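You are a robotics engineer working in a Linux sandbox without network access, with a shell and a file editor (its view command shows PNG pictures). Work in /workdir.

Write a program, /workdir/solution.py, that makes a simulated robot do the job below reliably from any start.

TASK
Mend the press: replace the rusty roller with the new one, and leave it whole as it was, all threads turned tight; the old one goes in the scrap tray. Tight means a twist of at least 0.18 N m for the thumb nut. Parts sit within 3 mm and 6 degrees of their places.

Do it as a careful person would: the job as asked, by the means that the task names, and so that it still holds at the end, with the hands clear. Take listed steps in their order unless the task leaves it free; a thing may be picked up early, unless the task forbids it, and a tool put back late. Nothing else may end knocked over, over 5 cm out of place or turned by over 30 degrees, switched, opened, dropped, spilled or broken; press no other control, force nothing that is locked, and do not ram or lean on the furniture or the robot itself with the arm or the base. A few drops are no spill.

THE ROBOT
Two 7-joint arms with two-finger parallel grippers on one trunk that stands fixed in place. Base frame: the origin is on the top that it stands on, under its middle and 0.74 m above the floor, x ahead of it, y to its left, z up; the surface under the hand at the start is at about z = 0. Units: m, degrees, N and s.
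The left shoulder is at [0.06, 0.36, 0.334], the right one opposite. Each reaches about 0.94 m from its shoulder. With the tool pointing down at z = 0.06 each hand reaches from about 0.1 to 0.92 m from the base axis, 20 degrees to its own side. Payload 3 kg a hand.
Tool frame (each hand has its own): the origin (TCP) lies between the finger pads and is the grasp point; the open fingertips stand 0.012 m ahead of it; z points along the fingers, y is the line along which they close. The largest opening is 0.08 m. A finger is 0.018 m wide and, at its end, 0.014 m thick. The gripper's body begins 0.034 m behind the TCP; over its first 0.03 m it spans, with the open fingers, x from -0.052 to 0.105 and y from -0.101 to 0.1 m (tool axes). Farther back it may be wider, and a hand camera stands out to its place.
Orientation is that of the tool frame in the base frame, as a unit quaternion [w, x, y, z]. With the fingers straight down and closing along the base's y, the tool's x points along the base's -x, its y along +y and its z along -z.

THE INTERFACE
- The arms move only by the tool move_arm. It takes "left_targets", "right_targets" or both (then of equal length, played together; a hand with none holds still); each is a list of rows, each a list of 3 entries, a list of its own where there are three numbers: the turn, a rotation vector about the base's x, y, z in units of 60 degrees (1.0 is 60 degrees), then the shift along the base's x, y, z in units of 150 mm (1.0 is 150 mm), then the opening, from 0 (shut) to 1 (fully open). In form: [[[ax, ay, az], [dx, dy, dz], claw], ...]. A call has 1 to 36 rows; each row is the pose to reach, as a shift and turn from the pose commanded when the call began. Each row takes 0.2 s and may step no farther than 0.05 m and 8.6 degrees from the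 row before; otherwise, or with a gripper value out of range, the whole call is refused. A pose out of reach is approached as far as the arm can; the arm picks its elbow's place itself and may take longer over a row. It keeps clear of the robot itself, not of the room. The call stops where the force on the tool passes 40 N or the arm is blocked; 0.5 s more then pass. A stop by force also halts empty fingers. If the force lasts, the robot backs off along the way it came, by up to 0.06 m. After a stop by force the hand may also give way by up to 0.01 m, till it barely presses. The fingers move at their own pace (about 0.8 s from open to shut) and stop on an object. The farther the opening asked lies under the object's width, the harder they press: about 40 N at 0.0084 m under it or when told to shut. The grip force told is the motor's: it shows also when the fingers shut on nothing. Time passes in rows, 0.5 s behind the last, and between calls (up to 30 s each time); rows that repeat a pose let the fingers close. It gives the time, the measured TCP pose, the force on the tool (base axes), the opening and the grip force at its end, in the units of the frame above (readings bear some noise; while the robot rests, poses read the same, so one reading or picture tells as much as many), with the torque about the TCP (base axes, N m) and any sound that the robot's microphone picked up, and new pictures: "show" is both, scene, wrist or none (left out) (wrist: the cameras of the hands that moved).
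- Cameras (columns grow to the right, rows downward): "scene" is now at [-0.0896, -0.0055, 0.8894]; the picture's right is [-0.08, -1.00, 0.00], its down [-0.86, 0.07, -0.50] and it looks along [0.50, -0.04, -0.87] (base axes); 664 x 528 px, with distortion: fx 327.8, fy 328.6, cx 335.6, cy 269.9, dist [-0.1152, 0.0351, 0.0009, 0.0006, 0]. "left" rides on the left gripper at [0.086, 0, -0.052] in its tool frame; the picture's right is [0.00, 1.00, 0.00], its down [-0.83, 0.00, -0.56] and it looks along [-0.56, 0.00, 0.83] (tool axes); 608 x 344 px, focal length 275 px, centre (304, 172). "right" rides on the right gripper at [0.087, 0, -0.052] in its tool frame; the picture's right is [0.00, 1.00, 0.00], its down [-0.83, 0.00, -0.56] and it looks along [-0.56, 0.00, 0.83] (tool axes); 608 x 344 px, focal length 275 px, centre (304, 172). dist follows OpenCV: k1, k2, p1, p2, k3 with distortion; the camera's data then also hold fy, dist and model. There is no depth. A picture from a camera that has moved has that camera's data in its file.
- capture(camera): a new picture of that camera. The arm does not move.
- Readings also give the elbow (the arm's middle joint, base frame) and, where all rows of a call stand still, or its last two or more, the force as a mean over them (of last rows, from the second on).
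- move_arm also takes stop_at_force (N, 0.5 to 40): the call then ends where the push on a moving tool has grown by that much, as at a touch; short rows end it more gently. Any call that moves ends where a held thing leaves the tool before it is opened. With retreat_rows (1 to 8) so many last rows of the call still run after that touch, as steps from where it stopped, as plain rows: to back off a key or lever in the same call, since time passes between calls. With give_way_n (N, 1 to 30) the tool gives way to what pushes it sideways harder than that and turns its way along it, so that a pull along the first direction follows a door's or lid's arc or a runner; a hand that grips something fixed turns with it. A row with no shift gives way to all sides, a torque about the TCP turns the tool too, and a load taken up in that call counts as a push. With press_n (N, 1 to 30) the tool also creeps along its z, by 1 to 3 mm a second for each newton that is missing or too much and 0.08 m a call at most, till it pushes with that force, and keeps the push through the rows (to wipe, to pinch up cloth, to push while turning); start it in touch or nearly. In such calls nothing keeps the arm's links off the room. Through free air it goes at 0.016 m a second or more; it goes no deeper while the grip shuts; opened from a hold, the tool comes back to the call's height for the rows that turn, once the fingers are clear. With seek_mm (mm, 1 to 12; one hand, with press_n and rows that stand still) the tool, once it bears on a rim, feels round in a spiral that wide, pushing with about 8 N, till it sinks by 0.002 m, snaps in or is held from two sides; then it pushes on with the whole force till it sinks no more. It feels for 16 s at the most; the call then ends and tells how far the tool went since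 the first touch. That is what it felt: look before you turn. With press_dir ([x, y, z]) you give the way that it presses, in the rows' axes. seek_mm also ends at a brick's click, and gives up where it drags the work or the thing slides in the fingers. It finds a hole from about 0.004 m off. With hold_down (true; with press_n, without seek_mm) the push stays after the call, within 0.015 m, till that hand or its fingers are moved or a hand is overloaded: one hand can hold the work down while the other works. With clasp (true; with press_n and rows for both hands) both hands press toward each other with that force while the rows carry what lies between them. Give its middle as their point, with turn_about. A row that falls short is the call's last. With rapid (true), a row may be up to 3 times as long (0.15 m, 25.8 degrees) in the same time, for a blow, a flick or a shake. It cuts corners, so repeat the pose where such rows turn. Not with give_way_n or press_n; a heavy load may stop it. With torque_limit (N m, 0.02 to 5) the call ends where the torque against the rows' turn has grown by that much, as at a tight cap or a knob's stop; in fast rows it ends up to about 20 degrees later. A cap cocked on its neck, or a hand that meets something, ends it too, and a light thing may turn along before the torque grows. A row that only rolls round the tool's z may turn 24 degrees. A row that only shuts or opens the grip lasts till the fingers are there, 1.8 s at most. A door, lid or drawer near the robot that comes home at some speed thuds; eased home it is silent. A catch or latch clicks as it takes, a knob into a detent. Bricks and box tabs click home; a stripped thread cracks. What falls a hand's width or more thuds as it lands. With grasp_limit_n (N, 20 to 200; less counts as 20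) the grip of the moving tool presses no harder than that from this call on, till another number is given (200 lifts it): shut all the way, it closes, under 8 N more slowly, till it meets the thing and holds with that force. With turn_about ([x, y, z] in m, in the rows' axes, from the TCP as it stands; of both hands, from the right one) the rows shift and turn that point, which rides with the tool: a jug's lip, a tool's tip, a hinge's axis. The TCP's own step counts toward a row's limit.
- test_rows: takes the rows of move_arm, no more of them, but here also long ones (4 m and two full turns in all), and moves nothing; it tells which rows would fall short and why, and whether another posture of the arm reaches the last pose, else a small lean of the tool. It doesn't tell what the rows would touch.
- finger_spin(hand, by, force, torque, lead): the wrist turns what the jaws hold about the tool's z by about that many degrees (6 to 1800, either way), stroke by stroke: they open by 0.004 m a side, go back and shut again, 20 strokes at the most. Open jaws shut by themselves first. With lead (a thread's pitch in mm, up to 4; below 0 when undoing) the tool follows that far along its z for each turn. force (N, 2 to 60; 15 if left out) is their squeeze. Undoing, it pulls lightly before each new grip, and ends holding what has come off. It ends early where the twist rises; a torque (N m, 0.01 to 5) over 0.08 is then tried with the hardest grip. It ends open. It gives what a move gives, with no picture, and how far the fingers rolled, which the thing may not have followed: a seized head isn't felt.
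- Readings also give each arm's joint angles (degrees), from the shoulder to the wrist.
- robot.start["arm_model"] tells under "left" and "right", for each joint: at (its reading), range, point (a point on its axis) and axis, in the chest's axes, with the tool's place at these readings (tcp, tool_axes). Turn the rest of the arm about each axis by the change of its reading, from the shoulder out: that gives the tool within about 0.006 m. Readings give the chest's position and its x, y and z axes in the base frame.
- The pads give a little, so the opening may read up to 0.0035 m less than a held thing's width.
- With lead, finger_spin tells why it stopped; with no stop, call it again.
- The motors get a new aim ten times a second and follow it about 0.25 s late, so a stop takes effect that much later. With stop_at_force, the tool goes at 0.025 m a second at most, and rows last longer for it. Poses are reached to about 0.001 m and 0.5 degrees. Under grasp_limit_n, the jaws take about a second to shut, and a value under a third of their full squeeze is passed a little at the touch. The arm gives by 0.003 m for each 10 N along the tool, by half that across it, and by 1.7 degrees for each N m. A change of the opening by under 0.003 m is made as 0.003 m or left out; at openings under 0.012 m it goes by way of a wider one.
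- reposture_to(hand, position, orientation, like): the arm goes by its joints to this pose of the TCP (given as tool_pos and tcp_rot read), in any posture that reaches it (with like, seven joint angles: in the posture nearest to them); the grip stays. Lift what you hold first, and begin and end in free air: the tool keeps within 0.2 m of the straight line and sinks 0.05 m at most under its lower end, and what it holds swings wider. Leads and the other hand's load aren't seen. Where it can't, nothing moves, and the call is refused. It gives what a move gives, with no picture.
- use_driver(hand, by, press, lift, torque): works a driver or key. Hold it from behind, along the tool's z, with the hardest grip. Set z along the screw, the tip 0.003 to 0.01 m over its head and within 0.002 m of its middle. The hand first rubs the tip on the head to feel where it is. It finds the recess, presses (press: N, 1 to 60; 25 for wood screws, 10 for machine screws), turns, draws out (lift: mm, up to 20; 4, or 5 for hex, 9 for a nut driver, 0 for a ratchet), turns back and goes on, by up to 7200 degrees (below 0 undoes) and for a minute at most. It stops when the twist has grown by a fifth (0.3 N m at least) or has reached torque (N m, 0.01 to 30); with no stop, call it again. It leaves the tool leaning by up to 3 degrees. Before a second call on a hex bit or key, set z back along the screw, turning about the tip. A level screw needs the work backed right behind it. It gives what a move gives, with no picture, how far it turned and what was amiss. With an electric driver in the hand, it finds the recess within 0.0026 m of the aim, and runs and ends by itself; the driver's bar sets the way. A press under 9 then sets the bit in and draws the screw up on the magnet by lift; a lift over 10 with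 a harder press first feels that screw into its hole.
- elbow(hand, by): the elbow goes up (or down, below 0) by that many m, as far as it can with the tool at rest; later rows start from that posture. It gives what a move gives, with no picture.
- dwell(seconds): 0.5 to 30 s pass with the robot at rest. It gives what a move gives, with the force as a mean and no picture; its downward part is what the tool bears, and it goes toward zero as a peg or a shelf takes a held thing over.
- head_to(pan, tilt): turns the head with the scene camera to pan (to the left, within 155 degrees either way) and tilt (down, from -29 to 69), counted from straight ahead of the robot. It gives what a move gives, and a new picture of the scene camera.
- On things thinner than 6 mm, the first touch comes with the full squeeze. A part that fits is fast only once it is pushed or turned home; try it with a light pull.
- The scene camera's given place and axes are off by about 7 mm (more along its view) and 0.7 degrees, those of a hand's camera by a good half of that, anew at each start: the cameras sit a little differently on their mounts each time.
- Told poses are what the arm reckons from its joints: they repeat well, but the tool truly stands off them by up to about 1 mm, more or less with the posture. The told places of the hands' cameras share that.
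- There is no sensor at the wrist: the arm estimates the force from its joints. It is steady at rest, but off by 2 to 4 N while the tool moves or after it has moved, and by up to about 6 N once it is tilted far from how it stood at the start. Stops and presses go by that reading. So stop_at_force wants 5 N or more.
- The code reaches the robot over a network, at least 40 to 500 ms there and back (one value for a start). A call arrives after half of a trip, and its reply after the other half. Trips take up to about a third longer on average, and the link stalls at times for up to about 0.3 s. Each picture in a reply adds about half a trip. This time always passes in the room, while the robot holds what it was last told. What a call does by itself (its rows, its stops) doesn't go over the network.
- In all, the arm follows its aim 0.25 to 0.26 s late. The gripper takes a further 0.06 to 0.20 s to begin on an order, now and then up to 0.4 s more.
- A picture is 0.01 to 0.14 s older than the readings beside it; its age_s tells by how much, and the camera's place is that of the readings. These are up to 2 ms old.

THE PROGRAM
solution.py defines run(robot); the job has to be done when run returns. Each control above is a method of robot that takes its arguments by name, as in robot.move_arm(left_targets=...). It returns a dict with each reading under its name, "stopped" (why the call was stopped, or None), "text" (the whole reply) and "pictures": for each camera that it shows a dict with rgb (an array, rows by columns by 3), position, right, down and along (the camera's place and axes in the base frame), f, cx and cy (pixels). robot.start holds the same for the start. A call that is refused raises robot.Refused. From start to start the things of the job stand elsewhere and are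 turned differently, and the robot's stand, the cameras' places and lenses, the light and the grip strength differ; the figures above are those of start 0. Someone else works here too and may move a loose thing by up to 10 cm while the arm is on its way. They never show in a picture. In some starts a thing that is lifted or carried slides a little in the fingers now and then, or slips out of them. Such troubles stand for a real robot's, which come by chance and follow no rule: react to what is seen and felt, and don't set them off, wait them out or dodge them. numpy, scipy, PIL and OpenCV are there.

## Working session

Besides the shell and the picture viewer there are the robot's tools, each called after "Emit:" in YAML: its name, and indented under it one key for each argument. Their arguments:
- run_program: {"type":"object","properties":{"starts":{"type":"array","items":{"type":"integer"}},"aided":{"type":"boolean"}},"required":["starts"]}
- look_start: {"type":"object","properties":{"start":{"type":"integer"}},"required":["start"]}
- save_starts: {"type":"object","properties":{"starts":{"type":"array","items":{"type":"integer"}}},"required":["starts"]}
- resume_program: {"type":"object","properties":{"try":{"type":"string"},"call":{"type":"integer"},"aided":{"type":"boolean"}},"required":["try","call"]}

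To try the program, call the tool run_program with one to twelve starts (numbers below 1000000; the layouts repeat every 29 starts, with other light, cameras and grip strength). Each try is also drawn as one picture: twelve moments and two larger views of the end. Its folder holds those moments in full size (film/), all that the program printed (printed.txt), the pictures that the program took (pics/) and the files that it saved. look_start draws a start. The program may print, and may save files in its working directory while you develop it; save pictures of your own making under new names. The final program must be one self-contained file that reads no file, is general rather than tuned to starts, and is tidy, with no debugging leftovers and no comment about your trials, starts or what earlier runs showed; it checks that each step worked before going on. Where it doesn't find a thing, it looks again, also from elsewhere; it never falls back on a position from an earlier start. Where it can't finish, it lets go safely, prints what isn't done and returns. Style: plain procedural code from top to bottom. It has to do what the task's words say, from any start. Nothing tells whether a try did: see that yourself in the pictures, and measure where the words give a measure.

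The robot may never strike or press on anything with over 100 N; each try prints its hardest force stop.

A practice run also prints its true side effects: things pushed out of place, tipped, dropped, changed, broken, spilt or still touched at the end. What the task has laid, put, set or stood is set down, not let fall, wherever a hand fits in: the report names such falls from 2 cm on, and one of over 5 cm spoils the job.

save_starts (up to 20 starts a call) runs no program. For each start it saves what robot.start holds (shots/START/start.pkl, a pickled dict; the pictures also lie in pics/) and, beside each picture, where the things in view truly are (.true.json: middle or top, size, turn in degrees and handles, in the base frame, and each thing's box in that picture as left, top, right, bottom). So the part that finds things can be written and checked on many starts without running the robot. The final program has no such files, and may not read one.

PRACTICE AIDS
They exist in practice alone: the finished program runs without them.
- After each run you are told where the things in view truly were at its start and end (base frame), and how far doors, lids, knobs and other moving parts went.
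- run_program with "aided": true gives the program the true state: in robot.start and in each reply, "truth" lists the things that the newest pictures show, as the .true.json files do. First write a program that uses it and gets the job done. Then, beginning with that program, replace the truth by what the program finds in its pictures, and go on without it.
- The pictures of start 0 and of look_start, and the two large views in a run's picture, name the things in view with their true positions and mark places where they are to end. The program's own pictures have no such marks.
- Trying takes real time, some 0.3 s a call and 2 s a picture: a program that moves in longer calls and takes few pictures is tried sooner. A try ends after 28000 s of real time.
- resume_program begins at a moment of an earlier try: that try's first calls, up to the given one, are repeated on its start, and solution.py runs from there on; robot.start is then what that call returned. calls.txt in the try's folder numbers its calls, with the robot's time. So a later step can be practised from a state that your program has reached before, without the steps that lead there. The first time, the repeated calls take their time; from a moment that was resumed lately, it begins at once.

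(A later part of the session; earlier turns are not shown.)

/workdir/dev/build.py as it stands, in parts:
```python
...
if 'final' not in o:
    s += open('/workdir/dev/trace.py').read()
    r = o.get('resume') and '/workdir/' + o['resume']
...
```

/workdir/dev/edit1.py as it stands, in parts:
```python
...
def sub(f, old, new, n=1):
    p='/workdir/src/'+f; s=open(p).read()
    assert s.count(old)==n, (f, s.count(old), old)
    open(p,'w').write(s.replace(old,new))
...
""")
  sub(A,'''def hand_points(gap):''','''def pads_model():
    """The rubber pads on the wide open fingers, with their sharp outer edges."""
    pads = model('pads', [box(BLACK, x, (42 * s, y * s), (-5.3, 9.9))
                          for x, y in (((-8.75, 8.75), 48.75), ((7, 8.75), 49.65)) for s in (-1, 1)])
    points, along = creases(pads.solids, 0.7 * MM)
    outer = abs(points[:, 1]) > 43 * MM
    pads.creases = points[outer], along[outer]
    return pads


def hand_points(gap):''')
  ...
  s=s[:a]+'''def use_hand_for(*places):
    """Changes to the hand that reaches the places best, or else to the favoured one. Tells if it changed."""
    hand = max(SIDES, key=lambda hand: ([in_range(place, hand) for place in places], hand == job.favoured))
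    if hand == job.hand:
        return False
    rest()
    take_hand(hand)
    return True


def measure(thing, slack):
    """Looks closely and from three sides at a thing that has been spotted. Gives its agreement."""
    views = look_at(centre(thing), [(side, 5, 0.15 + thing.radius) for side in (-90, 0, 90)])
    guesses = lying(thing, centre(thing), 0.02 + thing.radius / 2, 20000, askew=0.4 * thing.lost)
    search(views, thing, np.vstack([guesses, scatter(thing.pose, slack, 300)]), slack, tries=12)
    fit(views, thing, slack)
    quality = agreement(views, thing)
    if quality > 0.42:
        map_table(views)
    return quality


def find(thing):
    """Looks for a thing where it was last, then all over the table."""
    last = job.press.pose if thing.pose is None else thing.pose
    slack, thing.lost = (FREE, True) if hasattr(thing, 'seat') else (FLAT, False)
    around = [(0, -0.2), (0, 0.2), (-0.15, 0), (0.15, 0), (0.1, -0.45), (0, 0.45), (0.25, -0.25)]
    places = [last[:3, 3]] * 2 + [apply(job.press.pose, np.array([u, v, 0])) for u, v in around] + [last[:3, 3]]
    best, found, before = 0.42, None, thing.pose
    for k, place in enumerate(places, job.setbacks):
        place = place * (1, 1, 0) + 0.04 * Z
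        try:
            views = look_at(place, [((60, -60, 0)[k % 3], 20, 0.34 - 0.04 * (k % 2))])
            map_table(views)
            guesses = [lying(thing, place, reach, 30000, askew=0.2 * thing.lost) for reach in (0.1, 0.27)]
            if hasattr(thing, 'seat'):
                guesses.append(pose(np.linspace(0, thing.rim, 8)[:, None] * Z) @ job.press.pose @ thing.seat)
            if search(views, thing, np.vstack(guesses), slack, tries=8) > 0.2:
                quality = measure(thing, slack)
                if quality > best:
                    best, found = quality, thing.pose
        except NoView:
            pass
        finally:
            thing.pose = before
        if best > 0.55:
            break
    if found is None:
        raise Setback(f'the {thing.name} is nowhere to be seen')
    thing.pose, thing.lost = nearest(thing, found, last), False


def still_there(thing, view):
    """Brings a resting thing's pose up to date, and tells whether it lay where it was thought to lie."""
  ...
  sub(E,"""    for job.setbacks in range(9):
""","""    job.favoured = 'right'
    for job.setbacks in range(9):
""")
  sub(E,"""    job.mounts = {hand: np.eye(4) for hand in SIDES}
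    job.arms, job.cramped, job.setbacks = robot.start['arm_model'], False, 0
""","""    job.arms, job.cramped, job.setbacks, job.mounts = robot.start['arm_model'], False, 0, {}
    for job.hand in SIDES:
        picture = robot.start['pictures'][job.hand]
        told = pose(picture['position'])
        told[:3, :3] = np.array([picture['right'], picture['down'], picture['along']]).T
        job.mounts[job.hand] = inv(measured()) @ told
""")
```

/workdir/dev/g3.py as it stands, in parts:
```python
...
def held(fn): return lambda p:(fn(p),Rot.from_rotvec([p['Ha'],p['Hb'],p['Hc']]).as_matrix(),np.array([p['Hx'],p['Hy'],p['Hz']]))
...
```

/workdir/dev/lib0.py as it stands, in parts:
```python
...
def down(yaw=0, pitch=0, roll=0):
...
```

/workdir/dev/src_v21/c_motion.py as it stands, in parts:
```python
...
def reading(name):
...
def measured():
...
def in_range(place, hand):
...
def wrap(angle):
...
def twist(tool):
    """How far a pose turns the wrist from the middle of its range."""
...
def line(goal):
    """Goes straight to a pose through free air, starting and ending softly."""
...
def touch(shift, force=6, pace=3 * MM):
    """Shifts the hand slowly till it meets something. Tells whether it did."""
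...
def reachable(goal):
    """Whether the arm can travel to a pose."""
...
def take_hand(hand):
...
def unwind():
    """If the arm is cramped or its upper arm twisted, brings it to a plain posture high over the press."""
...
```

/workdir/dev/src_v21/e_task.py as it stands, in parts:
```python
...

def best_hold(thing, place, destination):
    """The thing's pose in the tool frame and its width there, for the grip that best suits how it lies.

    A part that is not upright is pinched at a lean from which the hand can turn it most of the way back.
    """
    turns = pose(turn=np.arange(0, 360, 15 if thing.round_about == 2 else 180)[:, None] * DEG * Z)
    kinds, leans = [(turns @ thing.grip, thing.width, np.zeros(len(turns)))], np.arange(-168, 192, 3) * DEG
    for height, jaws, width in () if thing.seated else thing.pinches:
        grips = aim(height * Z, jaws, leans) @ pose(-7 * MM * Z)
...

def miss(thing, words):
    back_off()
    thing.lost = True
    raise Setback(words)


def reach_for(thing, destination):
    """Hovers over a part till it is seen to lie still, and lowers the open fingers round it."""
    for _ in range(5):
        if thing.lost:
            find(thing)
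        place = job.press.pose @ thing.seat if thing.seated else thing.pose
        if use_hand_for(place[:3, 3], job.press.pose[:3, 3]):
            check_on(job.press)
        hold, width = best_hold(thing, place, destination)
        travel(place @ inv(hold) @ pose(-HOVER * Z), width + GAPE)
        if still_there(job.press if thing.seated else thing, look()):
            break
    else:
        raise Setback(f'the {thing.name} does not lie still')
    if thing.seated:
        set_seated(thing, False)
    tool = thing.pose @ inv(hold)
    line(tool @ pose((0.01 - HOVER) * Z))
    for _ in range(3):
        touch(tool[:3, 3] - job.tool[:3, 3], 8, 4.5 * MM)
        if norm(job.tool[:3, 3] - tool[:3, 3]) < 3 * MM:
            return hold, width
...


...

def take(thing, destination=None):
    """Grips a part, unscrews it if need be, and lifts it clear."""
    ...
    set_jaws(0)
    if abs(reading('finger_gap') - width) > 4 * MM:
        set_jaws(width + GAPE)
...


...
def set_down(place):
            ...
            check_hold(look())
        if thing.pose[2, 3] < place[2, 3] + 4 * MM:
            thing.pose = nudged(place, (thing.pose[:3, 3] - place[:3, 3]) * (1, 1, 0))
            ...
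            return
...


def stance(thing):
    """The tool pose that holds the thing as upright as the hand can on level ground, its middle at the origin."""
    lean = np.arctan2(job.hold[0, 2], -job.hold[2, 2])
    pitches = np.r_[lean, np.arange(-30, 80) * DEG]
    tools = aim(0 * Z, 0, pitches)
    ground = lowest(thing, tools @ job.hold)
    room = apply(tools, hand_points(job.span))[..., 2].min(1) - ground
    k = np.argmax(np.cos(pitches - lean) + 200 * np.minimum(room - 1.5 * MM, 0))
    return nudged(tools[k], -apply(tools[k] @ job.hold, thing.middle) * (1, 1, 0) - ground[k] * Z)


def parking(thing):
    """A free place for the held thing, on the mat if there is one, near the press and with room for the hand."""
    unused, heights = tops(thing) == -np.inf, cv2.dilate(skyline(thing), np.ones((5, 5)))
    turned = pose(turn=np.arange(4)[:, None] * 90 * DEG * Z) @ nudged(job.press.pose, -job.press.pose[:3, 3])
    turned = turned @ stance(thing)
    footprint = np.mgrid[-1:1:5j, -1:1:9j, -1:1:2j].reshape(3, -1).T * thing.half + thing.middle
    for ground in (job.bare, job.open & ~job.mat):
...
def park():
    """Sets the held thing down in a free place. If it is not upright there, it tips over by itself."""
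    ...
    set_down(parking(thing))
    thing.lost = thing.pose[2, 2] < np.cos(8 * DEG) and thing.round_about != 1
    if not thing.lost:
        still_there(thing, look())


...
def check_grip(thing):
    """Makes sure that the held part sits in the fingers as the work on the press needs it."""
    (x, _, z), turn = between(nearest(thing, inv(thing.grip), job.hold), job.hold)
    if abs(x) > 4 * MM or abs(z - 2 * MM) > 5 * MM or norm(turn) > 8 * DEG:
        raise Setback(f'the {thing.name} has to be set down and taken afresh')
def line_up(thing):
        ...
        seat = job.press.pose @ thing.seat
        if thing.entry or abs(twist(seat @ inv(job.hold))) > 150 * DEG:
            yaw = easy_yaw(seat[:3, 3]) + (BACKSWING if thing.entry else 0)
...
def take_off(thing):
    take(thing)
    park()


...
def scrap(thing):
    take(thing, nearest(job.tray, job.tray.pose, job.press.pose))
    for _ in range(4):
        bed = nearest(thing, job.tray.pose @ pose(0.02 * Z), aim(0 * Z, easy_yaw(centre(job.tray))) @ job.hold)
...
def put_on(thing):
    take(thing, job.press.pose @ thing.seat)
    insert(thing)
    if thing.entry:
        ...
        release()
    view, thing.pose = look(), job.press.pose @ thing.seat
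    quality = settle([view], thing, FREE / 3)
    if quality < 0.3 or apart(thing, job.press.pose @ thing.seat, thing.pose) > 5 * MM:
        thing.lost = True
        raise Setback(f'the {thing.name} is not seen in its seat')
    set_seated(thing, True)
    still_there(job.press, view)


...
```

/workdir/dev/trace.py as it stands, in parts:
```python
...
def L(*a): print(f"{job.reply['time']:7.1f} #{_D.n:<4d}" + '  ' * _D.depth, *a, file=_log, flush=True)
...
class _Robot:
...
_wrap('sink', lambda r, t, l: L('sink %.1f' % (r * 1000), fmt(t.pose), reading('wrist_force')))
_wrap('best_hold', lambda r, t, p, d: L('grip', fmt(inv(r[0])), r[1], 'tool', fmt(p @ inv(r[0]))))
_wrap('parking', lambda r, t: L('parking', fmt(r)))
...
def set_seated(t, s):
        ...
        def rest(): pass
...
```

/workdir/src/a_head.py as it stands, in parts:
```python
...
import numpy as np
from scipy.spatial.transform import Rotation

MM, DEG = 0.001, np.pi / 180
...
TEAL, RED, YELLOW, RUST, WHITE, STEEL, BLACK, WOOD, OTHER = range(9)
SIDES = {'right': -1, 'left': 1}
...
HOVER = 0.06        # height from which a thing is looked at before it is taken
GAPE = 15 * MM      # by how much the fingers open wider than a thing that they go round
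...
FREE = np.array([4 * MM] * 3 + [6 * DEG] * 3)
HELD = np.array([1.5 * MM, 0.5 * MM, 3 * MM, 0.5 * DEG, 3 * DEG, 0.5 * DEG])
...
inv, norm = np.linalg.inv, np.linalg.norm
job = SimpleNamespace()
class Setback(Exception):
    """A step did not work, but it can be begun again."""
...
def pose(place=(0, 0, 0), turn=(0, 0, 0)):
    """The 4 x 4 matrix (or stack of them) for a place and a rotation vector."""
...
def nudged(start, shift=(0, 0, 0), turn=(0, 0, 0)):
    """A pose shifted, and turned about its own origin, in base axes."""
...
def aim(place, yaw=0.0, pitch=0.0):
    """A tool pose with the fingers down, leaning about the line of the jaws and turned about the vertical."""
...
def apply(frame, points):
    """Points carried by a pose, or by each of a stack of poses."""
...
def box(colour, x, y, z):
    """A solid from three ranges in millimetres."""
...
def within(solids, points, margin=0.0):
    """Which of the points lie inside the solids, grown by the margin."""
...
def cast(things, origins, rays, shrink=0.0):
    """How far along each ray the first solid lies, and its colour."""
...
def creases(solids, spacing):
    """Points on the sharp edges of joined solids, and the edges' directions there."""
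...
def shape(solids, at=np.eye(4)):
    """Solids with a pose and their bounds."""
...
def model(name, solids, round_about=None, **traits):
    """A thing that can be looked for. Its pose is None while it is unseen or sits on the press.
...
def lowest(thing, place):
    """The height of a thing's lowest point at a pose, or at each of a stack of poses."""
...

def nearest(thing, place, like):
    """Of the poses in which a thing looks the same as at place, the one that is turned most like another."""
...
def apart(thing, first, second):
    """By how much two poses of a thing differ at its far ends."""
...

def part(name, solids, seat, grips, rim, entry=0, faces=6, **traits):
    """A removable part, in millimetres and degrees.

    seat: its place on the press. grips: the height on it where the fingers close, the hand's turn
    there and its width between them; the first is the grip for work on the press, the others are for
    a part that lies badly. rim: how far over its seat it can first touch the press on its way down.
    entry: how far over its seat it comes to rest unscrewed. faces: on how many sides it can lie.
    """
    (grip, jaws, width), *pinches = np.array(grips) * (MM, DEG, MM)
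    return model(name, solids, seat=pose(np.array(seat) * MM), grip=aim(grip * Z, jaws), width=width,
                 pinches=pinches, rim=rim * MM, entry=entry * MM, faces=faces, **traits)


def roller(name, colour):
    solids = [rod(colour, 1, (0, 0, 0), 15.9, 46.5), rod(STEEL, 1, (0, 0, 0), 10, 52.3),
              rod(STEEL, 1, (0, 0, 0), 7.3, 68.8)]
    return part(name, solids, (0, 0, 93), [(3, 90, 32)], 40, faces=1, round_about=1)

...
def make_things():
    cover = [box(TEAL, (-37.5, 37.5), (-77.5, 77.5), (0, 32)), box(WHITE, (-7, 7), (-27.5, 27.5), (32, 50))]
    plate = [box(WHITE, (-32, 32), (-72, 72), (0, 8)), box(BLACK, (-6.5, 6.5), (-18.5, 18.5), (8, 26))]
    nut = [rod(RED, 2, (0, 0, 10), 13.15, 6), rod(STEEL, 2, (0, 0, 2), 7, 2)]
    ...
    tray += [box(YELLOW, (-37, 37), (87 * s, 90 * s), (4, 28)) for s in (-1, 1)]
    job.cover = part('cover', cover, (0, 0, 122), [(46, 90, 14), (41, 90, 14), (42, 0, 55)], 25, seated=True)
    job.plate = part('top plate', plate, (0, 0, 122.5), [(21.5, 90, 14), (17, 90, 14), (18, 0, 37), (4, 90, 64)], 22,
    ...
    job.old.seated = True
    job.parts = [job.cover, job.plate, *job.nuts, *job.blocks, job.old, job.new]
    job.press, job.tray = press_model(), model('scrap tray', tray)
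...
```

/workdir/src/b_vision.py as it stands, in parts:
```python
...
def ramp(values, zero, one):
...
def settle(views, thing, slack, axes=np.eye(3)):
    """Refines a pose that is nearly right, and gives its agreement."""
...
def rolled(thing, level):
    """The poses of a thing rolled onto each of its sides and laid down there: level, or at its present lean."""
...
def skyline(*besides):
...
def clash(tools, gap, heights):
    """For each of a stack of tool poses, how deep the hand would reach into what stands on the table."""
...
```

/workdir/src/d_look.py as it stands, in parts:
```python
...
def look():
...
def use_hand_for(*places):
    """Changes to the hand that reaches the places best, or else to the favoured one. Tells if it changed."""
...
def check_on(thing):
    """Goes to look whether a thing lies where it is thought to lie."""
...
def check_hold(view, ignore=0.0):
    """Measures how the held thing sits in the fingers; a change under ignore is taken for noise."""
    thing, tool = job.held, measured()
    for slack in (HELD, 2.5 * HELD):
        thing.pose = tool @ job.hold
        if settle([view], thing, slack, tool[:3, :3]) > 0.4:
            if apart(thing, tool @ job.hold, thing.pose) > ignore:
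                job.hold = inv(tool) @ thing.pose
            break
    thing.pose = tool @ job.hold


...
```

```bash
cd /workdir/dev; python3 - <<'E'
from edit1 import *
import re
# ---- head
sub(A,'''def part(name, solids, seat, grips, rim, entry=0, faces=6, **traits):
    """A removable part, in millimetres and degrees.

    seat: its place on the press. grips: the height on it where the fingers close, the hand's turn
    there and its width between them; the first is the grip for work on the press, the others are for
    a part that lies badly. rim: how far over its seat it can first touch the press on its way down.
    entry: how far over its seat it comes to rest unscrewed. faces: on how many sides it can lie.
    """
    (grip, jaws, width), *pinches = np.array(grips) * (MM, DEG, MM)
    return model(name, solids, seat=pose(np.array(seat) * MM), grip=aim(grip * Z, jaws), width=width,
                 pinches=pinches, rim=rim * MM, entry=entry * MM, faces=faces, **traits)
''','''def part(name, solids, seat, grip, rim, entry=0, faces=6, seated=True, **traits):
    """A removable part, in millimetres and degrees.

    seat: its place on the press. grip: for work on the press, the height on it where the fingers close,
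    the hand's turn there and its width between them. rim: how far over its seat it can first touch the
    press on its way down. entry: how far over its seat it comes to rest unscrewed. faces: on how many
    sides it can lie.
    """
    height, jaws, width = np.array(grip) * (MM, DEG, MM)
    return model(name, solids, seat=pose(np.array(seat) * MM), grip=aim(height * Z, jaws), width=width,
                 rim=rim * MM, entry=entry * MM, faces=faces, seated=seated, **traits)
''')
sub(A,'''def roller(name, colour):''','''def roller(name, colour, seated):''')
sub(A,"[(3, 90, 32)], 40, faces=1, round_about=1)","(3, 90, 32), 40, faces=1, seated=seated, round_about=1)")
s=open('/workdir/src/'+A).read(); a=s.index("    job.cover = part("); b=s.index("    job.parts = [job.cover")
sub(A,s[a:b],'''    job.cover = part('cover', cover, (0, 0, 122), (46, 90, 14), 25)
    job.plate = part('top plate', plate, (0, 0, 122.5), (21.5, 90, 14), 22)
    job.nuts = [part(f'{side} thumb nut', nut, (20 * s, 60 * s, 130), (16, 90, 27), 14, entry=6, round_about=2)
                for side, s in SIDES.items()]
    job.blocks = [part(f'{side} bearing block', block, (0, 60 * s, 100), (23, 0, 21), 23) for side, s in SIDES.items()]
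    job.old, job.new = roller('rusty roller', RUST, True), roller('new roller', STEEL, False)
''')
s=open('/workdir/src/'+A).read(); a=s.index("def hand_points(gap):")
sub(A,s[a:],'''def hand_points(gap):
    """Points on the fingers, the gripper's body, its camera and the wrist, for an opening or for each of many."""
    body = [np.mgrid[-52:40:9j, -101:101:18j, -100:-34:2j], np.mgrid[40:108:7j, -30:30:6j, -75:-34:2j],
            np.mgrid[-55:55:3j, -55:55:3j, -160:-100:3j], np.mgrid[-100:100:6j, -100:100:6j, -270:-160:3j]]
    finger = [np.mgrid[-9:9:4j, 0:14:3j, -10:12:2j], np.mgrid[-10:10:4j, 0:26:4j, -34:-10:2j]]
    body, finger = (np.hstack([grid.reshape(3, -1) for grid in grids]).T * MM for grids in (body, finger))
    sides = np.repeat([0, 0.5, -0.5], [len(body), len(finger), len(finger)])
    return np.vstack([body, finger, finger * (1, -1, 1)]) + np.multiply.outer(gap, sides[:, None] * Y)
''')
sub(A,'''def nearest(thing, place, like):''','''def upright(thing, place):
    """The cosine of a thing's lean at a pose, or at each of a stack of poses. A roller may lie rolled."""
    return np.hypot(place[..., 2, 0], place[..., 2, 2]) if thing.round_about == 1 else place[..., 2, 2]


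def nearest(thing, place, like):''')
# ---- look
sub(D,'''    """Changes to the hand that reaches the places best, or else to the favoured one. Tells if it changed."""
    hand = max(SIDES, key=lambda hand: ([in_range(place, hand) for place in places], hand == job.favoured))
    if hand == job.hand:
        return False
    rest()
    take_hand(hand)
    return True
''','''    """Changes to the hand that reaches the places best, or else to the favoured one, unless a thing is held."""
    hand = max(SIDES, key=lambda hand: ([in_range(place, hand) for place in places], hand == job.favoured))
    if hand != job.hand and not job.held:
        rest()
        take_hand(hand)
''')
sub(D,"    if quality > 0.42:\n        map_table","    if quality > 0.45:\n        map_table")
sub(D,"    best, found, before = 0.42, None, thing.pose\n","    best, found, before = 0.45, None, thing.pose\n    use_hand_for(last[:3, 3])\n")
sub(D,"if best > 0.55:","if best > 0.6:")
sub(D,'''    """Measures how the held thing sits in the fingers; a change under ignore is taken for noise."""
    thing, tool = job.held, measured()
    for slack in (HELD, 2.5 * HELD):
        thing.pose = tool @ job.hold
        if settle([view], thing, slack, tool[:3, :3]) > 0.4:
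            if apart(thing, tool @ job.hold, thing.pose) > ignore:
                job.hold = inv(tool) @ thing.pose
            break
    thing.pose = tool @ job.hold
''','''    """Measures how the held thing sits in the fingers, or marks it lost. A change under ignore is taken for noise."""
    thing, tool = job.held, measured()
    for slack in (HELD, 2.5 * HELD, FREE, 2 * FREE):
        thing.pose = tool @ job.hold
        thing.lost = settle([view], thing, slack, tool[:3, :3]) < 0.45
        if not thing.lost:
            break
    if not thing.lost and apart(thing, tool @ job.hold, thing.pose) > ignore:
        job.hold = inv(tool) @ thing.pose
    thing.pose = tool @ job.hold
''')
# ---- task
s=open('/workdir/src/'+E).read(); a=s.index("def best_hold("); b=s.index("def miss(")
sub(E,s[a:b],'''def pinches(thing, place, count=30000):
    """Random grips from above on a part that lies badly: in its own frame, with its widths there and their costs.

    The cheapest are those that bear on much of the pads and let the hand turn the part most of the way upright.
    """
    draw = job.random
    jaws = pose(turn=draw.choice([0 * Z, Z, X], count) * 90 * DEG) @ pose(turn=draw.uniform(-np.pi, np.pi, (count, 1)) * Y)
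    wobble = pose(turn=draw.normal(size=(count, 3)) * 20 * DEG * draw.integers(2, size=(count, 1)))
    spots = pose(thing.middle + draw.triangular(-1, 0, 1, (count, 3)) * thing.half)
    grips = draw.choice(thing.twins, count) @ spots @ jaws @ wobble
    grips = grips[(place @ grips)[:, 2, 2] < -0.55]
    pad = np.mgrid[-9:9:5j, 0:1, -8:12:6j].reshape(3, -1).T * MM
    gaps = np.array([cast([shape(thing.solids)], apply(grips, pad - 0.04 * side * Y).reshape(-1, 3),
                          np.repeat(side * grips[:, :3, 1], len(pad), 0))[0] for side in (1, -1)]).reshape(2, -1, len(pad))
    one, other = least = np.minimum(gaps.min(2), 1)
    bearing = (gaps < least[..., None] + 0.7 * MM).all(0)[:, norm(pad - 2 * MM * Z, axis=1) < 8 * MM].mean(1)
    grips, widths = grips @ pose((one - other)[:, None] / 2 * Y), 0.08 - one - other
    lean, roll = wrap(np.arctan2(grips[:, 2, 0], -grips[:, 2, 2]) - 11 * DEG), np.arcsin(grips[:, 2, 1].clip(-1, 1))
    left_over = np.hypot(np.maximum(abs(lean) - 35 * DEG, 0), np.maximum(abs(roll) - 15 * DEG, 0))
    costs = 6 - 3 * bearing + 8 * (bearing < 0.2) + 60 * norm(grips[:, :3, 3] - thing.middle, axis=1)
    costs += 3 * left_over * (thing.round_about != 1)
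    good = np.flatnonzero((widths > 6 * MM) & (widths < 0.066) & ((bearing > 0.2) | (thing.radius < 0.03)))
    hands = apply(grips[good], hand_points(widths[good] + GAPE))
    good = good[~within(thing.solids, hands.reshape(-1, 3), MM).reshape(hands.shape[:2]).any(1)]
    return grips[good], widths[good], costs[good]


def best_hold(thing, place):
    """The part's pose in the tool frame and its width there, for the grip that best suits how it lies."""
    grips = pose(turn=np.arange(0, 360, 15 if thing.round_about == 2 else 180)[:, None] * DEG * Z) @ thing.grip
    widths, costs = np.full(len(grips), thing.width), 100 * ramp(upright(thing, place @ thing.grip @ aim(0 * Z)), 0.9, 0.5)
    costs = costs + (thing.round_about is None) * (twist(job.press.pose @ thing.seat @ grips) / (150 * DEG)) ** 4
    heights = skyline(thing)
    if not thing.seated:
        grips, widths, costs = map(np.concatenate, zip((grips, widths, costs), pinches(thing, place)))
        for margin in (1, 3):
            depth = clash(place @ grips, widths + GAPE, cv2.dilate(heights, np.ones((margin, margin))))
            costs += (10 * ramp(depth, -MM, 0.02) ** 0.5 + 200 * np.maximum(depth, 0)) / margin ** 2
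    tools = place @ grips
    costs += (twist(tools) / (130 * DEG)) ** 4 + job.setbacks * job.random.random(len(costs)) / 4
    free = np.flatnonzero((costs < 50) & (clash(tools @ pose(-HOVER * Z), widths + GAPE, heights) < 0))
    for _ in range(25):
        if not len(free):
            break
        k = free[costs[free].argmin()]
        if reachable(tools[k]):
            return inv(grips[k]), widths[k]
        free = free[np.einsum('nij,ij->n', tools[free, :3, :3], tools[k, :3, :3]) < 2.95]
    job.cramped = True
    raise Setback(f'the hand cannot get at the {thing.name}')


def lift(height, way=Z):
    """Raises the hand in a straight line, giving way where it binds."""
    level = job.tool[:3, 3] @ way + height
    for _ in range(4):
        place = measured()[:3, 3]
        if not touch(place + (level - place @ way) * way - job.tool[:3, 3], 14, 4.5 * MM):
            return
    raise Setback('the hand is caught')


def back_off():
    """Takes the empty fingers far enough from a thing to see it."""
    lift(HOVER / 2, -job.tool[:3, 2])
    line(job.tool @ pose(-HOVER / 2 * Z))


''')
sub(E,"def reach_for(thing, destination):","def reach_for(thing):")
sub(E,"""        if use_hand_for(place[:3, 3], job.press.pose[:3, 3]):
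            check_on(job.press)
        hold, width = best_hold(thing, place, destination)
""","""        use_hand_for(place[:3, 3], job.press.pose[:3, 3])
        if not thing.seated:
            check_on(job.press)
        hold, width = best_hold(thing, place)
""")
sub(E,"def take(thing, destination=None):","def take(thing):")
sub(E,"reach_for(thing, destination)","reach_for(thing)")
sub(E,"    if abs(reading('finger_gap') - width) > 4 * MM:","    if not 0.4 * width < reading('finger_gap') < width + 4 * MM:")
sub(E,"        if thing.pose[2, 3] < place[2, 3] + 4 * MM:","        if thing.pose[2, 3] < place[2, 3] + (0.012 if thing.lost else 4 * MM):")
sub(E,'''    lean = np.arctan2(job.hold[0, 2], -job.hold[2, 2])
    pitches = np.r_[lean, np.arange(-30, 80) * DEG]
    tools = aim(0 * Z, 0, pitches)
    ground = lowest(thing, tools @ job.hold)
    room = apply(tools, hand_points(job.span))[..., 2].min(1) - ground
    k = np.argmax(np.cos(pitches - lean) + 200 * np.minimum(room - 1.5 * MM, 0))
''','''    pitches, rolls = np.mgrid[-30:61, -40:41].reshape(2, -1) * DEG
    tools = aim(0 * Z, 0, pitches) @ pose(turn=rolls[:, None] * X)
    ground = lowest(thing, tools @ job.hold)
    room = apply(tools, hand_points(job.span + GAPE))[..., 2].min(1) - ground
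    k = np.argmax(upright(thing, tools @ job.hold) - 0.02 * tools[:, 2, 2] + 200 * np.minimum(room - 1.5 * MM, 0))
''')
sub(E,'''    thing.lost = thing.pose[2, 2] < np.cos(8 * DEG) and thing.round_about != 1
    if not thing.lost:
        still_there(thing, look())
''','''    if thing.lost or upright(thing, thing.pose) < np.cos(8 * DEG):
        find(thing)
    else:
        still_there(thing, look())
''')
sub(E,"    if abs(x) > 4 * MM or abs(z","    if thing.lost or abs(x) > 4 * MM or abs(z")
sub(E,"        if thing.entry or abs(twist(seat","        if thing.round_about or abs(twist(seat")
sub(E,"    take(thing, nearest(job.tray, job.tray.pose, job.press.pose))\n","    take(thing)\n    check_grip(thing)\n")
sub(E,"    take(thing, job.press.pose @ thing.seat)\n","    take(thing)\n")
sub(E,"""    view, thing.pose = look(), job.press.pose @ thing.seat
    quality = settle([view], thing, FREE / 3)
""","""    thing.pose = job.press.pose @ thing.seat
    quality = settle([look()], thing, FREE / 3)
""")
sub(E,"""    set_seated(thing, True)
    still_there(job.press, view)
""","""    thing.lost = False
    set_seated(thing, True)
""")
sub(E,"""    job.favoured = 'right'
    for job.setbacks in range(9):
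        try:
            unwind()
            if job.held:
                park()
            if thing.lost:
                find(thing)
            if job.setbacks:
                check_on(job.press)
""","""    for job.setbacks in range(14):
        job.favoured = 'left' if job.setbacks % 5 > 2 else 'right'
        try:
            unwind()
            if job.held:
                park()
            if thing.lost:
                find(thing)
""")
t=open('trace.py').read().replace("lambda r, t, p, d: L('grip'","lambda r, t, p: L('grip'"); open('trace.py','w').write(t)
E
cat t_hold.py; grep -n "pinches\|destination" ../src/*.py
```

```text
import view, time, pickle
from view import *
view.reachable = lambda g: True
st = pickle.load(open('/workdir/shots/0/start.pkl','rb'))
old = pickle.load(open('/workdir/runs/018_start21/ck06.pkl','rb'))[2]
for k in ('bare','open','floor','clutter','mounts'): setattr(job,k,old[k])
job.mat=job.floor==job.floor.max()
job.reply=st; job.arms=st['arm_model']; job.hand='right'; job.setbacks=0; job.held=None; job.cramped=False
for t,o in zip(job.parts,old['parts']): t.pose,t.seated=o.pose,o.seated
job.tray.pose=old['tray'].pose; job.press.pose=old['press'].pose; vars(job.press).update(vars(press_model()),pose=job.press.pose)
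for t in [job.cover, job.plate, job.nuts[0], job.blocks[0], job.new]:
    p0=t.pose
    for nm,turn in (('up',0*X),('x90',90*DEG*X),('y90',90*DEG*Y),('180',180*DEG*X),('y30',30*DEG*Y),('x30',30*DEG*X)):
        P=p0@pose(turn=turn); P=nudged(P,(centre(SimpleNamespace(pose=p0,middle=t.middle))-apply(P,t.middle))); P=nudged(P,(job.press.pose[2,3]-lowest(t,P))*Z); t.pose=P
        t0=time.time()
        try:
            h,w=best_hold(t,P,job.press.pose@t.seat)
            tool=P@inv(h); job.held,job.hold,job.span=t,h,w
            try: check_grip(t); ok='ok'
            except Setback: ok='regrip'
            Q=parking(t)
            print('%-20s %-4s w%.0f tooltilt %.0f z %.0f %s -> parked tilt %.0f tooltilt %.0f  %.1fs'%(t.name,nm,w*1e3,np.degrees(np.arccos(-tool[2,2])),tool[2,3]*1e3,ok,np.degrees(np.arccos(np.clip(Q[2,2],-1,1))),np.degrees(np.arccos(np.clip(-(Q@inv(h))[2,2],-1,1))),time.time()-t0))
        except Setback as e: print(t.name,nm,'XX',e)
        job.held=None
    t.pose=p0
../src/e_task.py:5:def pinches(thing, place, count=30000):
../src/e_task.py:39:        grips, widths, costs = map(np.concatenate, zip((grips, widths, costs), pinches(thing, place)))
```

```bash
cd /workdir/dev; python3 - <<'E'
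from edit1 import *
sub(E,"""    widths, costs = np.full(len(grips), thing.width), 100 * ramp(upright(thing, place @ thing.grip @ aim(0 * Z)), 0.9, 0.5)
    costs = costs + (thing.round_about is None) * (twist(job.press.pose @ thing.seat @ grips) / (150 * DEG)) ** 4
    heights = skyline(thing)
""","""    costs = (thing.round_about is None) * (twist(job.press.pose @ thing.seat @ grips) / (150 * DEG)) ** 4
    widths, heights = np.full(len(grips), thing.width), skyline(thing)
""")
sub(E,"(costs < 50) & (clash(tools","(tools[:, 2, 2] < -0.55) & (clash(tools")
sub(E,"""        place = job.press.pose @ thing.seat if thing.seated else thing.pose
        use_hand_for(place[:3, 3], job.press.pose[:3, 3])
        if not thing.seated:
            check_on(job.press)
""","""        place = job.press.pose @ thing.seat if thing.seated else nearest(thing, thing.pose, job.press.pose)
        use_hand_for(place[:3, 3], job.press.pose[:3, 3])
        if not thing.seated:
            thing.pose = place
            check_on(job.press)
""")
t=open('t_hold.py').read().replace("best_hold(t,P,job.press.pose@t.seat)","best_hold(t,P)").replace("np.clip(Q[2,2],-1,1)","np.clip(upright(t,Q),-1,1)"); open('t_hold.py','w').write(t)
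E
python3 t_hold.py
```

```text
cover                up   w14 tooltilt 0 z 55 ok -> parked tilt 0 tooltilt 0  0.6s
cover                x90  w32 tooltilt 1 z 139 regrip -> parked tilt 50 tooltilt 40  0.5s
cover                y90  w32 tooltilt 19 z 70 regrip -> parked tilt 50 tooltilt 40  0.4s
cover 180 XX the hand cannot get at the cover
cover                y30  w14 tooltilt 30 z 68 ok -> parked tilt 0 tooltilt 0  0.4s
cover                x30  w14 tooltilt 30 z 88 ok -> parked tilt 0 tooltilt 0  0.5s
top plate            up   w14 tooltilt 0 z 31 ok -> parked tilt 0 tooltilt 0  0.5s
top plate            x90  w13 tooltilt 10 z 96 regrip -> parked tilt 20 tooltilt 60  0.6s
top plate            y90  w37 tooltilt 25 z 43 regrip -> parked tilt 8 tooltilt 57  0.5s
top plate            180  w64 tooltilt 13 z 31 regrip -> parked tilt 100 tooltilt 67  0.6s
top plate            y30  w14 tooltilt 30 z 44 ok -> parked tilt 0 tooltilt 0  0.4s
top plate            x30  w14 tooltilt 30 z 64 ok -> parked tilt 0 tooltilt 0  0.4s
right thumb nut      up   w27 tooltilt 0 z 25 ok -> parked tilt 0 tooltilt 0  1.5s
right thumb nut      x90  w26 tooltilt 15 z 25 regrip -> parked tilt 64 tooltilt 11  1.7s
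right thumb nut      y90  w26 tooltilt 24 z 29 regrip -> parked tilt 46 tooltilt 31  1.6s
right thumb nut      180  w26 tooltilt 5 z 23 regrip -> parked tilt 123 tooltilt 52  1.7s
right thumb nut      y30  w27 tooltilt 30 z 27 ok -> parked tilt 0 tooltilt 0  1.5s
right thumb nut      x30  w26 tooltilt 12 z 28 regrip -> parked tilt 8 tooltilt 11  1.5s
right bearing block  up   w21 tooltilt 0 z 32 ok -> parked tilt 0 tooltilt 0  1.4s
right bearing block  x90  w22 tooltilt 2 z 23 regrip -> parked tilt 86 tooltilt 23  1.6s
right bearing block  y90  w21 tooltilt 18 z 26 regrip -> parked tilt 23 tooltilt 49  1.4s
right bearing block  180  w21 tooltilt 11 z 25 regrip -> parked tilt 124 tooltilt 45  1.4s
right bearing block  y30  w21 tooltilt 30 z 33 ok -> parked tilt 0 tooltilt 0  1.5s
right bearing block  x30  w25 tooltilt 6 z 24 regrip -> parked tilt 30 tooltilt 3  1.4s
new roller           up   w32 tooltilt 0 z 28 ok -> parked tilt 0 tooltilt 0  0.6s
new roller           x90  w32 tooltilt 55 z 90 regrip -> parked tilt 1 tooltilt 34  0.7s
new roller           y90  w32 tooltilt 11 z 29 ok -> parked tilt 0 tooltilt 7  0.8s
new roller           180  w32 tooltilt 4 z 25 regrip -> parked tilt 0 tooltilt 3  0.6s
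new roller           y30  w32 tooltilt 6 z 25 regrip -> parked tilt 0 tooltilt 6  0.6s
new roller           x30  w32 tooltilt 30 z 53 ok -> parked tilt 0 tooltilt 0  0.8s
```

```bash
cd /workdir; ls runs/018_start24 runs/018_start24/pics | head -30; cat runs/018_start24/printed.txt | head -5; grep -E "XX|search|->" runs/018_start24/log.txt | tail -12 | cut -c1-160
```

```text
runs/018_start24:
calls.txt
ck00.pkl
film
film.png
log.txt
pics
printed.txt
solution.py
states.pkl

runs/018_start24/pics:
000_left.json
000_left.png
000_right.json
000_right.png
000_scene.json
000_scene.png
006_scene.json
006_scene.png
011_right.json
011_right.png
016_right.json
016_right.png
021_right.json
021_right.png
026_right.json
026_right.png
032_right.json
032_right.png
Trying again: the cover slipped out of the fingers.
Trying again: the hand cannot get at the cover.
Trying again: the hand cannot get at the cover.
Trying again: the hand cannot get at the cover.
Trying again: the hand cannot get at the cover.
   35.6 #21     -> True right [305.3 -0.5 9.4|-0.0 0.0 0.0] err(0.3 -0.5 0.4) yaw-90 tilt0 mount [1.8 0.3 2.7|-0.2 0.1 0.2] ['0.70', '0.83', '0.95', '0.81']
   50.3 #28     search scrap tray 2 0.90 [389.9 229.4 9.4|180.0 0.0 0.0] err(-0.1 -0.6 0.4) yaw-90 tilt0
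   50.3 #28     search new roller 2 0.72 [259.1 -240.3 25.3|179.6 0.0 0.0] err(4.1 -0.3 0.3) yaw-90 tilt11
   77.6 #44     search cover 1 0.83 [232.9 177.9 43.0|0.3 0.3 -179.6] err(-0.2 -0.9 -16.0) yaw-90 tilt0
   98.3 #55     search cover 2 0.97 [233.2 178.0 42.0|-179.6 -0.3 -180.0] err(0.0 -1.0 -17.0) yaw-90 tilt0
   98.3 #55   -> [233.2 178.0 42.0|0.4 0.3 180.0] err(0.1 -1.0 -17.0) yaw-90 tilt0
```

View /workdir/runs/018_start24/film.png

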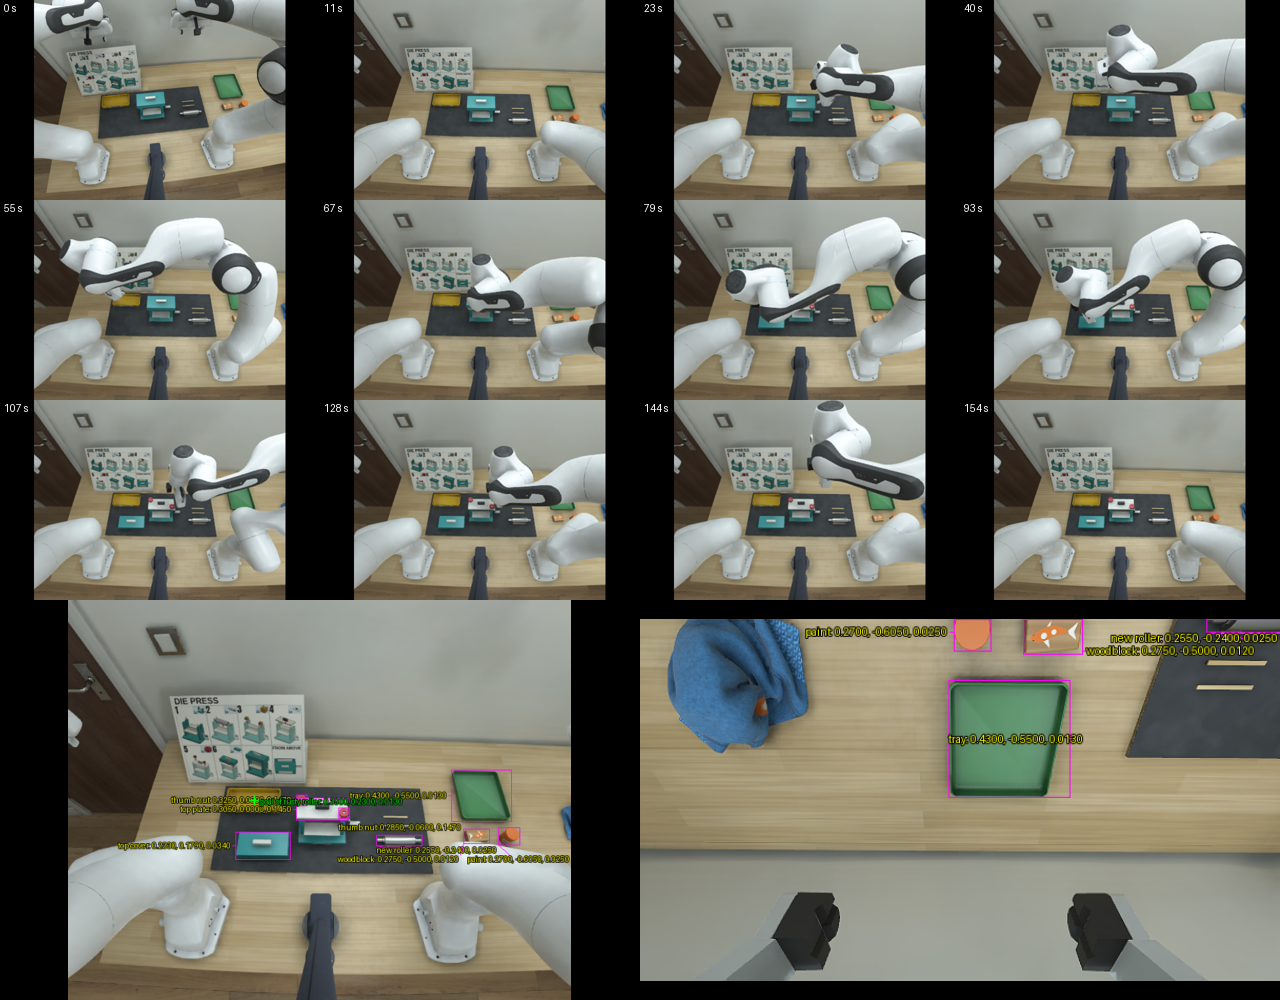

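```bash
cd /workdir/dev; python3 - <<'E'
from edit1 import *
sub(A,"""    cover = [box(TEAL, (-37.5, 37.5), (-77.5, 77.5), (0, 32)), box(WHITE, (-7, 7), (-27.5, 27.5), (32, 50))]
""","""    cover = [box(TEAL, (-37.5, 37.5), (-77.5, 77.5), (29, 32)), box(WHITE, (-7, 7), (-27.5, 27.5), (32, 50))]
    cover += [box(TEAL, (34.5 * s, 37.5 * s), (-77.5, 77.5), (0, 32)) for s in (-1, 1)]
    cover += [box(TEAL, (-37.5, 37.5), (74.5 * s, 77.5 * s), (0, 32)) for s in (-1, 1)]
""")
s=open('/workdir/src/'+E).read(); a=s.index("def stance(thing):"); b=s.index("def parking(")
sub(E,s[a:b],"")
a=s.index("def pinches("); b=s.index("def best_hold(")
sub(E,s[a:b],'''def stances(thing, holds, gap, step):
    """For each of a stack of holds, the hand's lean, in steps of degrees, that sets the thing down most upright."""
    pitches, rolls = np.mgrid[-30:61:step, -40:41:step].reshape(2, -1) * DEG
    tools = aim(0 * Z, 0, pitches) @ pose(turn=rolls[:, None] * X)
    corners = thing.creases[0][ConvexHull(thing.creases[0]).vertices]
    room = apply(tools, hand_points(gap))[..., 2].min(1) - (apply(holds, corners) @ tools[:, 2, :3].T).min(1)
    merit = upright(thing, tools @ holds[:, None]) - 0.02 * tools[:, 2, 2] + 200 * np.minimum(room - 1.5 * MM, 0)
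    return tools[merit.argmax(1)]


def pinch(thing, grips):
    """Centres grips on a part. Gives them, its widths there, and the share of the pads that bears on it."""
    pad = np.mgrid[-9:9:8j, 0:1, -8:12:9j].reshape(3, -1).T * MM
    gaps = np.array([cast([shape(thing.solids)], apply(grips, pad - 0.04 * side * Y).reshape(-1, 3),
                          np.repeat(side * grips[:, :3, 1], len(pad), 0))[0] for side in (1, -1)])
    gaps = np.minimum(gaps, 1).reshape(2, len(grips), len(pad))
    one, other = least = gaps.min(2)
    bearing = (gaps < least[..., None] + 0.7 * MM).all(0)[:, norm(pad - 2 * MM * Z, axis=1) < 8 * MM].mean(1)
    return grips @ pose((one - other)[:, None] / 2 * Y), 0.08 - one - other, bearing


def makeshift_grips(thing, place, count=40000):
    """Random grips from above for a part that lies badly, in its own frame, with their widths and costs.

    The cheapest let the hand turn the part most of the way upright. Only a small part may be taken askew.
    """
    draw = job.random
    spots = pose(thing.middle + draw.triangular(-1.6, 0, 1.6, (count, 3)) * thing.half)
    jaws = pose(turn=draw.choice([0 * Z, Z, X], count) * 90 * DEG)
    leans = pose(turn=draw.uniform(-np.pi, np.pi, (count, 1)) * Y)
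    wobble = pose(turn=draw.normal(size=(count, 3)) * 20 * DEG * draw.integers(2, size=(count, 1)))
    grips = draw.choice(thing.twins, count) @ spots @ jaws @ leans @ wobble
    grips, widths, bearing = pinch(thing, grips[(place @ grips)[:, 2, 2] < -0.55])
    off = norm(apply(inv(grips), thing.middle[None])[:, 0] - 4 * MM * Z, axis=1)
    good = np.flatnonzero((widths > MM) & (widths < 0.066) & ((bearing > 0.1) | (off < 6 * MM)))
    hands = apply(grips[good], hand_points(widths[good] + GAPE))
    good = good[~within(thing.solids, hands.reshape(-1, 3), MM).reshape(hands.shape[:2]).any(1)]
    holds = inv(grips[good])
    left_over = np.arccos(upright(thing, stances(thing, holds, 0.04, 8) @ holds).clip(-1, 1))
    costs = 4 + 2 * ramp(bearing, 0.6, 0) + 8 * (bearing < 0.1) + 60 * off
    return grips[good], widths[good], costs[good] + 6 * left_over


''')
sub(E,"pinches(thing, place)))","makeshift_grips(thing, place)))")
sub(E,"""    turned = pose(turn=np.arange(4)[:, None] * 90 * DEG * Z) @ nudged(job.press.pose, -job.press.pose[:3, 3])
    turned = turned @ stance(thing)
""","""    stance = stances(thing, job.hold[None], job.span + GAPE, 1)[0]
    stance[:3, 3] = -apply(stance @ job.hold, thing.middle) * (1, 1, 0) - lowest(thing, stance @ job.hold) * Z
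    turned = pose(turn=np.arange(4)[:, None] * 90 * DEG * Z) @ nudged(job.press.pose, -job.press.pose[:3, 3]) @ stance
""")
sub(A,"from scipy.spatial.transform","from scipy.spatial import ConvexHull\nfrom scipy.spatial.transform")
E
python3 t_hold.py
```

```text
cover                up   w14 tooltilt 0 z 55 ok -> parked tilt 0 tooltilt 0  1.8s
cover                x90  w14 tooltilt 34 z 117 regrip -> parked tilt 1 tooltilt 55  1.7s
cover                y90  w55 tooltilt 52 z 42 regrip -> parked tilt 8 tooltilt 30  1.7s
cover                180  w3 tooltilt 40 z 62 regrip -> parked tilt 75 tooltilt 67  1.5s
cover                y30  w14 tooltilt 30 z 68 ok -> parked tilt 0 tooltilt 0  1.6s
cover                x30  w14 tooltilt 30 z 88 ok -> parked tilt 0 tooltilt 0  1.7s
top plate            up   w14 tooltilt 0 z 31 ok -> parked tilt 0 tooltilt 0  0.8s
top plate            x90  w13 tooltilt 45 z 88 regrip -> parked tilt 1 tooltilt 44  1.1s
top plate            y90  w37 tooltilt 51 z 49 regrip -> parked tilt 9 tooltilt 30  0.9s
top plate            180  w64 tooltilt 10 z 35 regrip -> parked tilt 103 tooltilt 67  0.8s
top plate            y30  w14 tooltilt 30 z 44 ok -> parked tilt 0 tooltilt 0  0.9s
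top plate            x30  w14 tooltilt 30 z 64 ok -> parked tilt 0 tooltilt 0  0.8s
right thumb nut      up   w27 tooltilt 0 z 25 ok -> parked tilt 0 tooltilt 0  2.0s
right thumb nut      x90  w26 tooltilt 18 z 27 regrip -> parked tilt 24 tooltilt 48  2.1s
right thumb nut      y90  w26 tooltilt 26 z 32 regrip -> parked tilt 35 tooltilt 50  2.0s
right thumb nut      180  w26 tooltilt 15 z 26 regrip -> parked tilt 112 tooltilt 53  2.1s
right thumb nut      y30  w27 tooltilt 30 z 27 ok -> parked tilt 0 tooltilt 0  1.9s
right thumb nut      x30  w26 tooltilt 19 z 28 regrip -> parked tilt 1 tooltilt 10  2.0s
right bearing block  up   w21 tooltilt 0 z 32 ok -> parked tilt 0 tooltilt 0  1.8s
right bearing block  x90  w24 tooltilt 7 z 34 regrip -> parked tilt 47 tooltilt 50  1.8s
right bearing block  y90  w21 tooltilt 26 z 33 regrip -> parked tilt 14 tooltilt 50  1.9s
right bearing block  180  w21 tooltilt 14 z 25 regrip -> parked tilt 116 tooltilt 50  1.7s
right bearing block  y30  w21 tooltilt 30 z 33 ok -> parked tilt 0 tooltilt 0  1.8s
right bearing block  x30  w24 tooltilt 4 z 35 regrip -> parked tilt 1 tooltilt 25  1.6s
new roller           up   w32 tooltilt 0 z 28 ok -> parked tilt 0 tooltilt 0  1.5s
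new roller           x90  w32 tooltilt 56 z 86 regrip -> parked tilt 0 tooltilt 34  1.3s
new roller           y90  w32 tooltilt 27 z 29 regrip -> parked tilt 1 tooltilt 26  1.4s
new roller           180  w32 tooltilt 8 z 29 ok -> parked tilt 0 tooltilt 5  1.5s
new roller           y30  w32 tooltilt 12 z 26 regrip -> parked tilt 0 tooltilt 12  1.3s
new roller           x30  w32 tooltilt 30 z 53 ok -> parked tilt 0 tooltilt 0  1.4s
```

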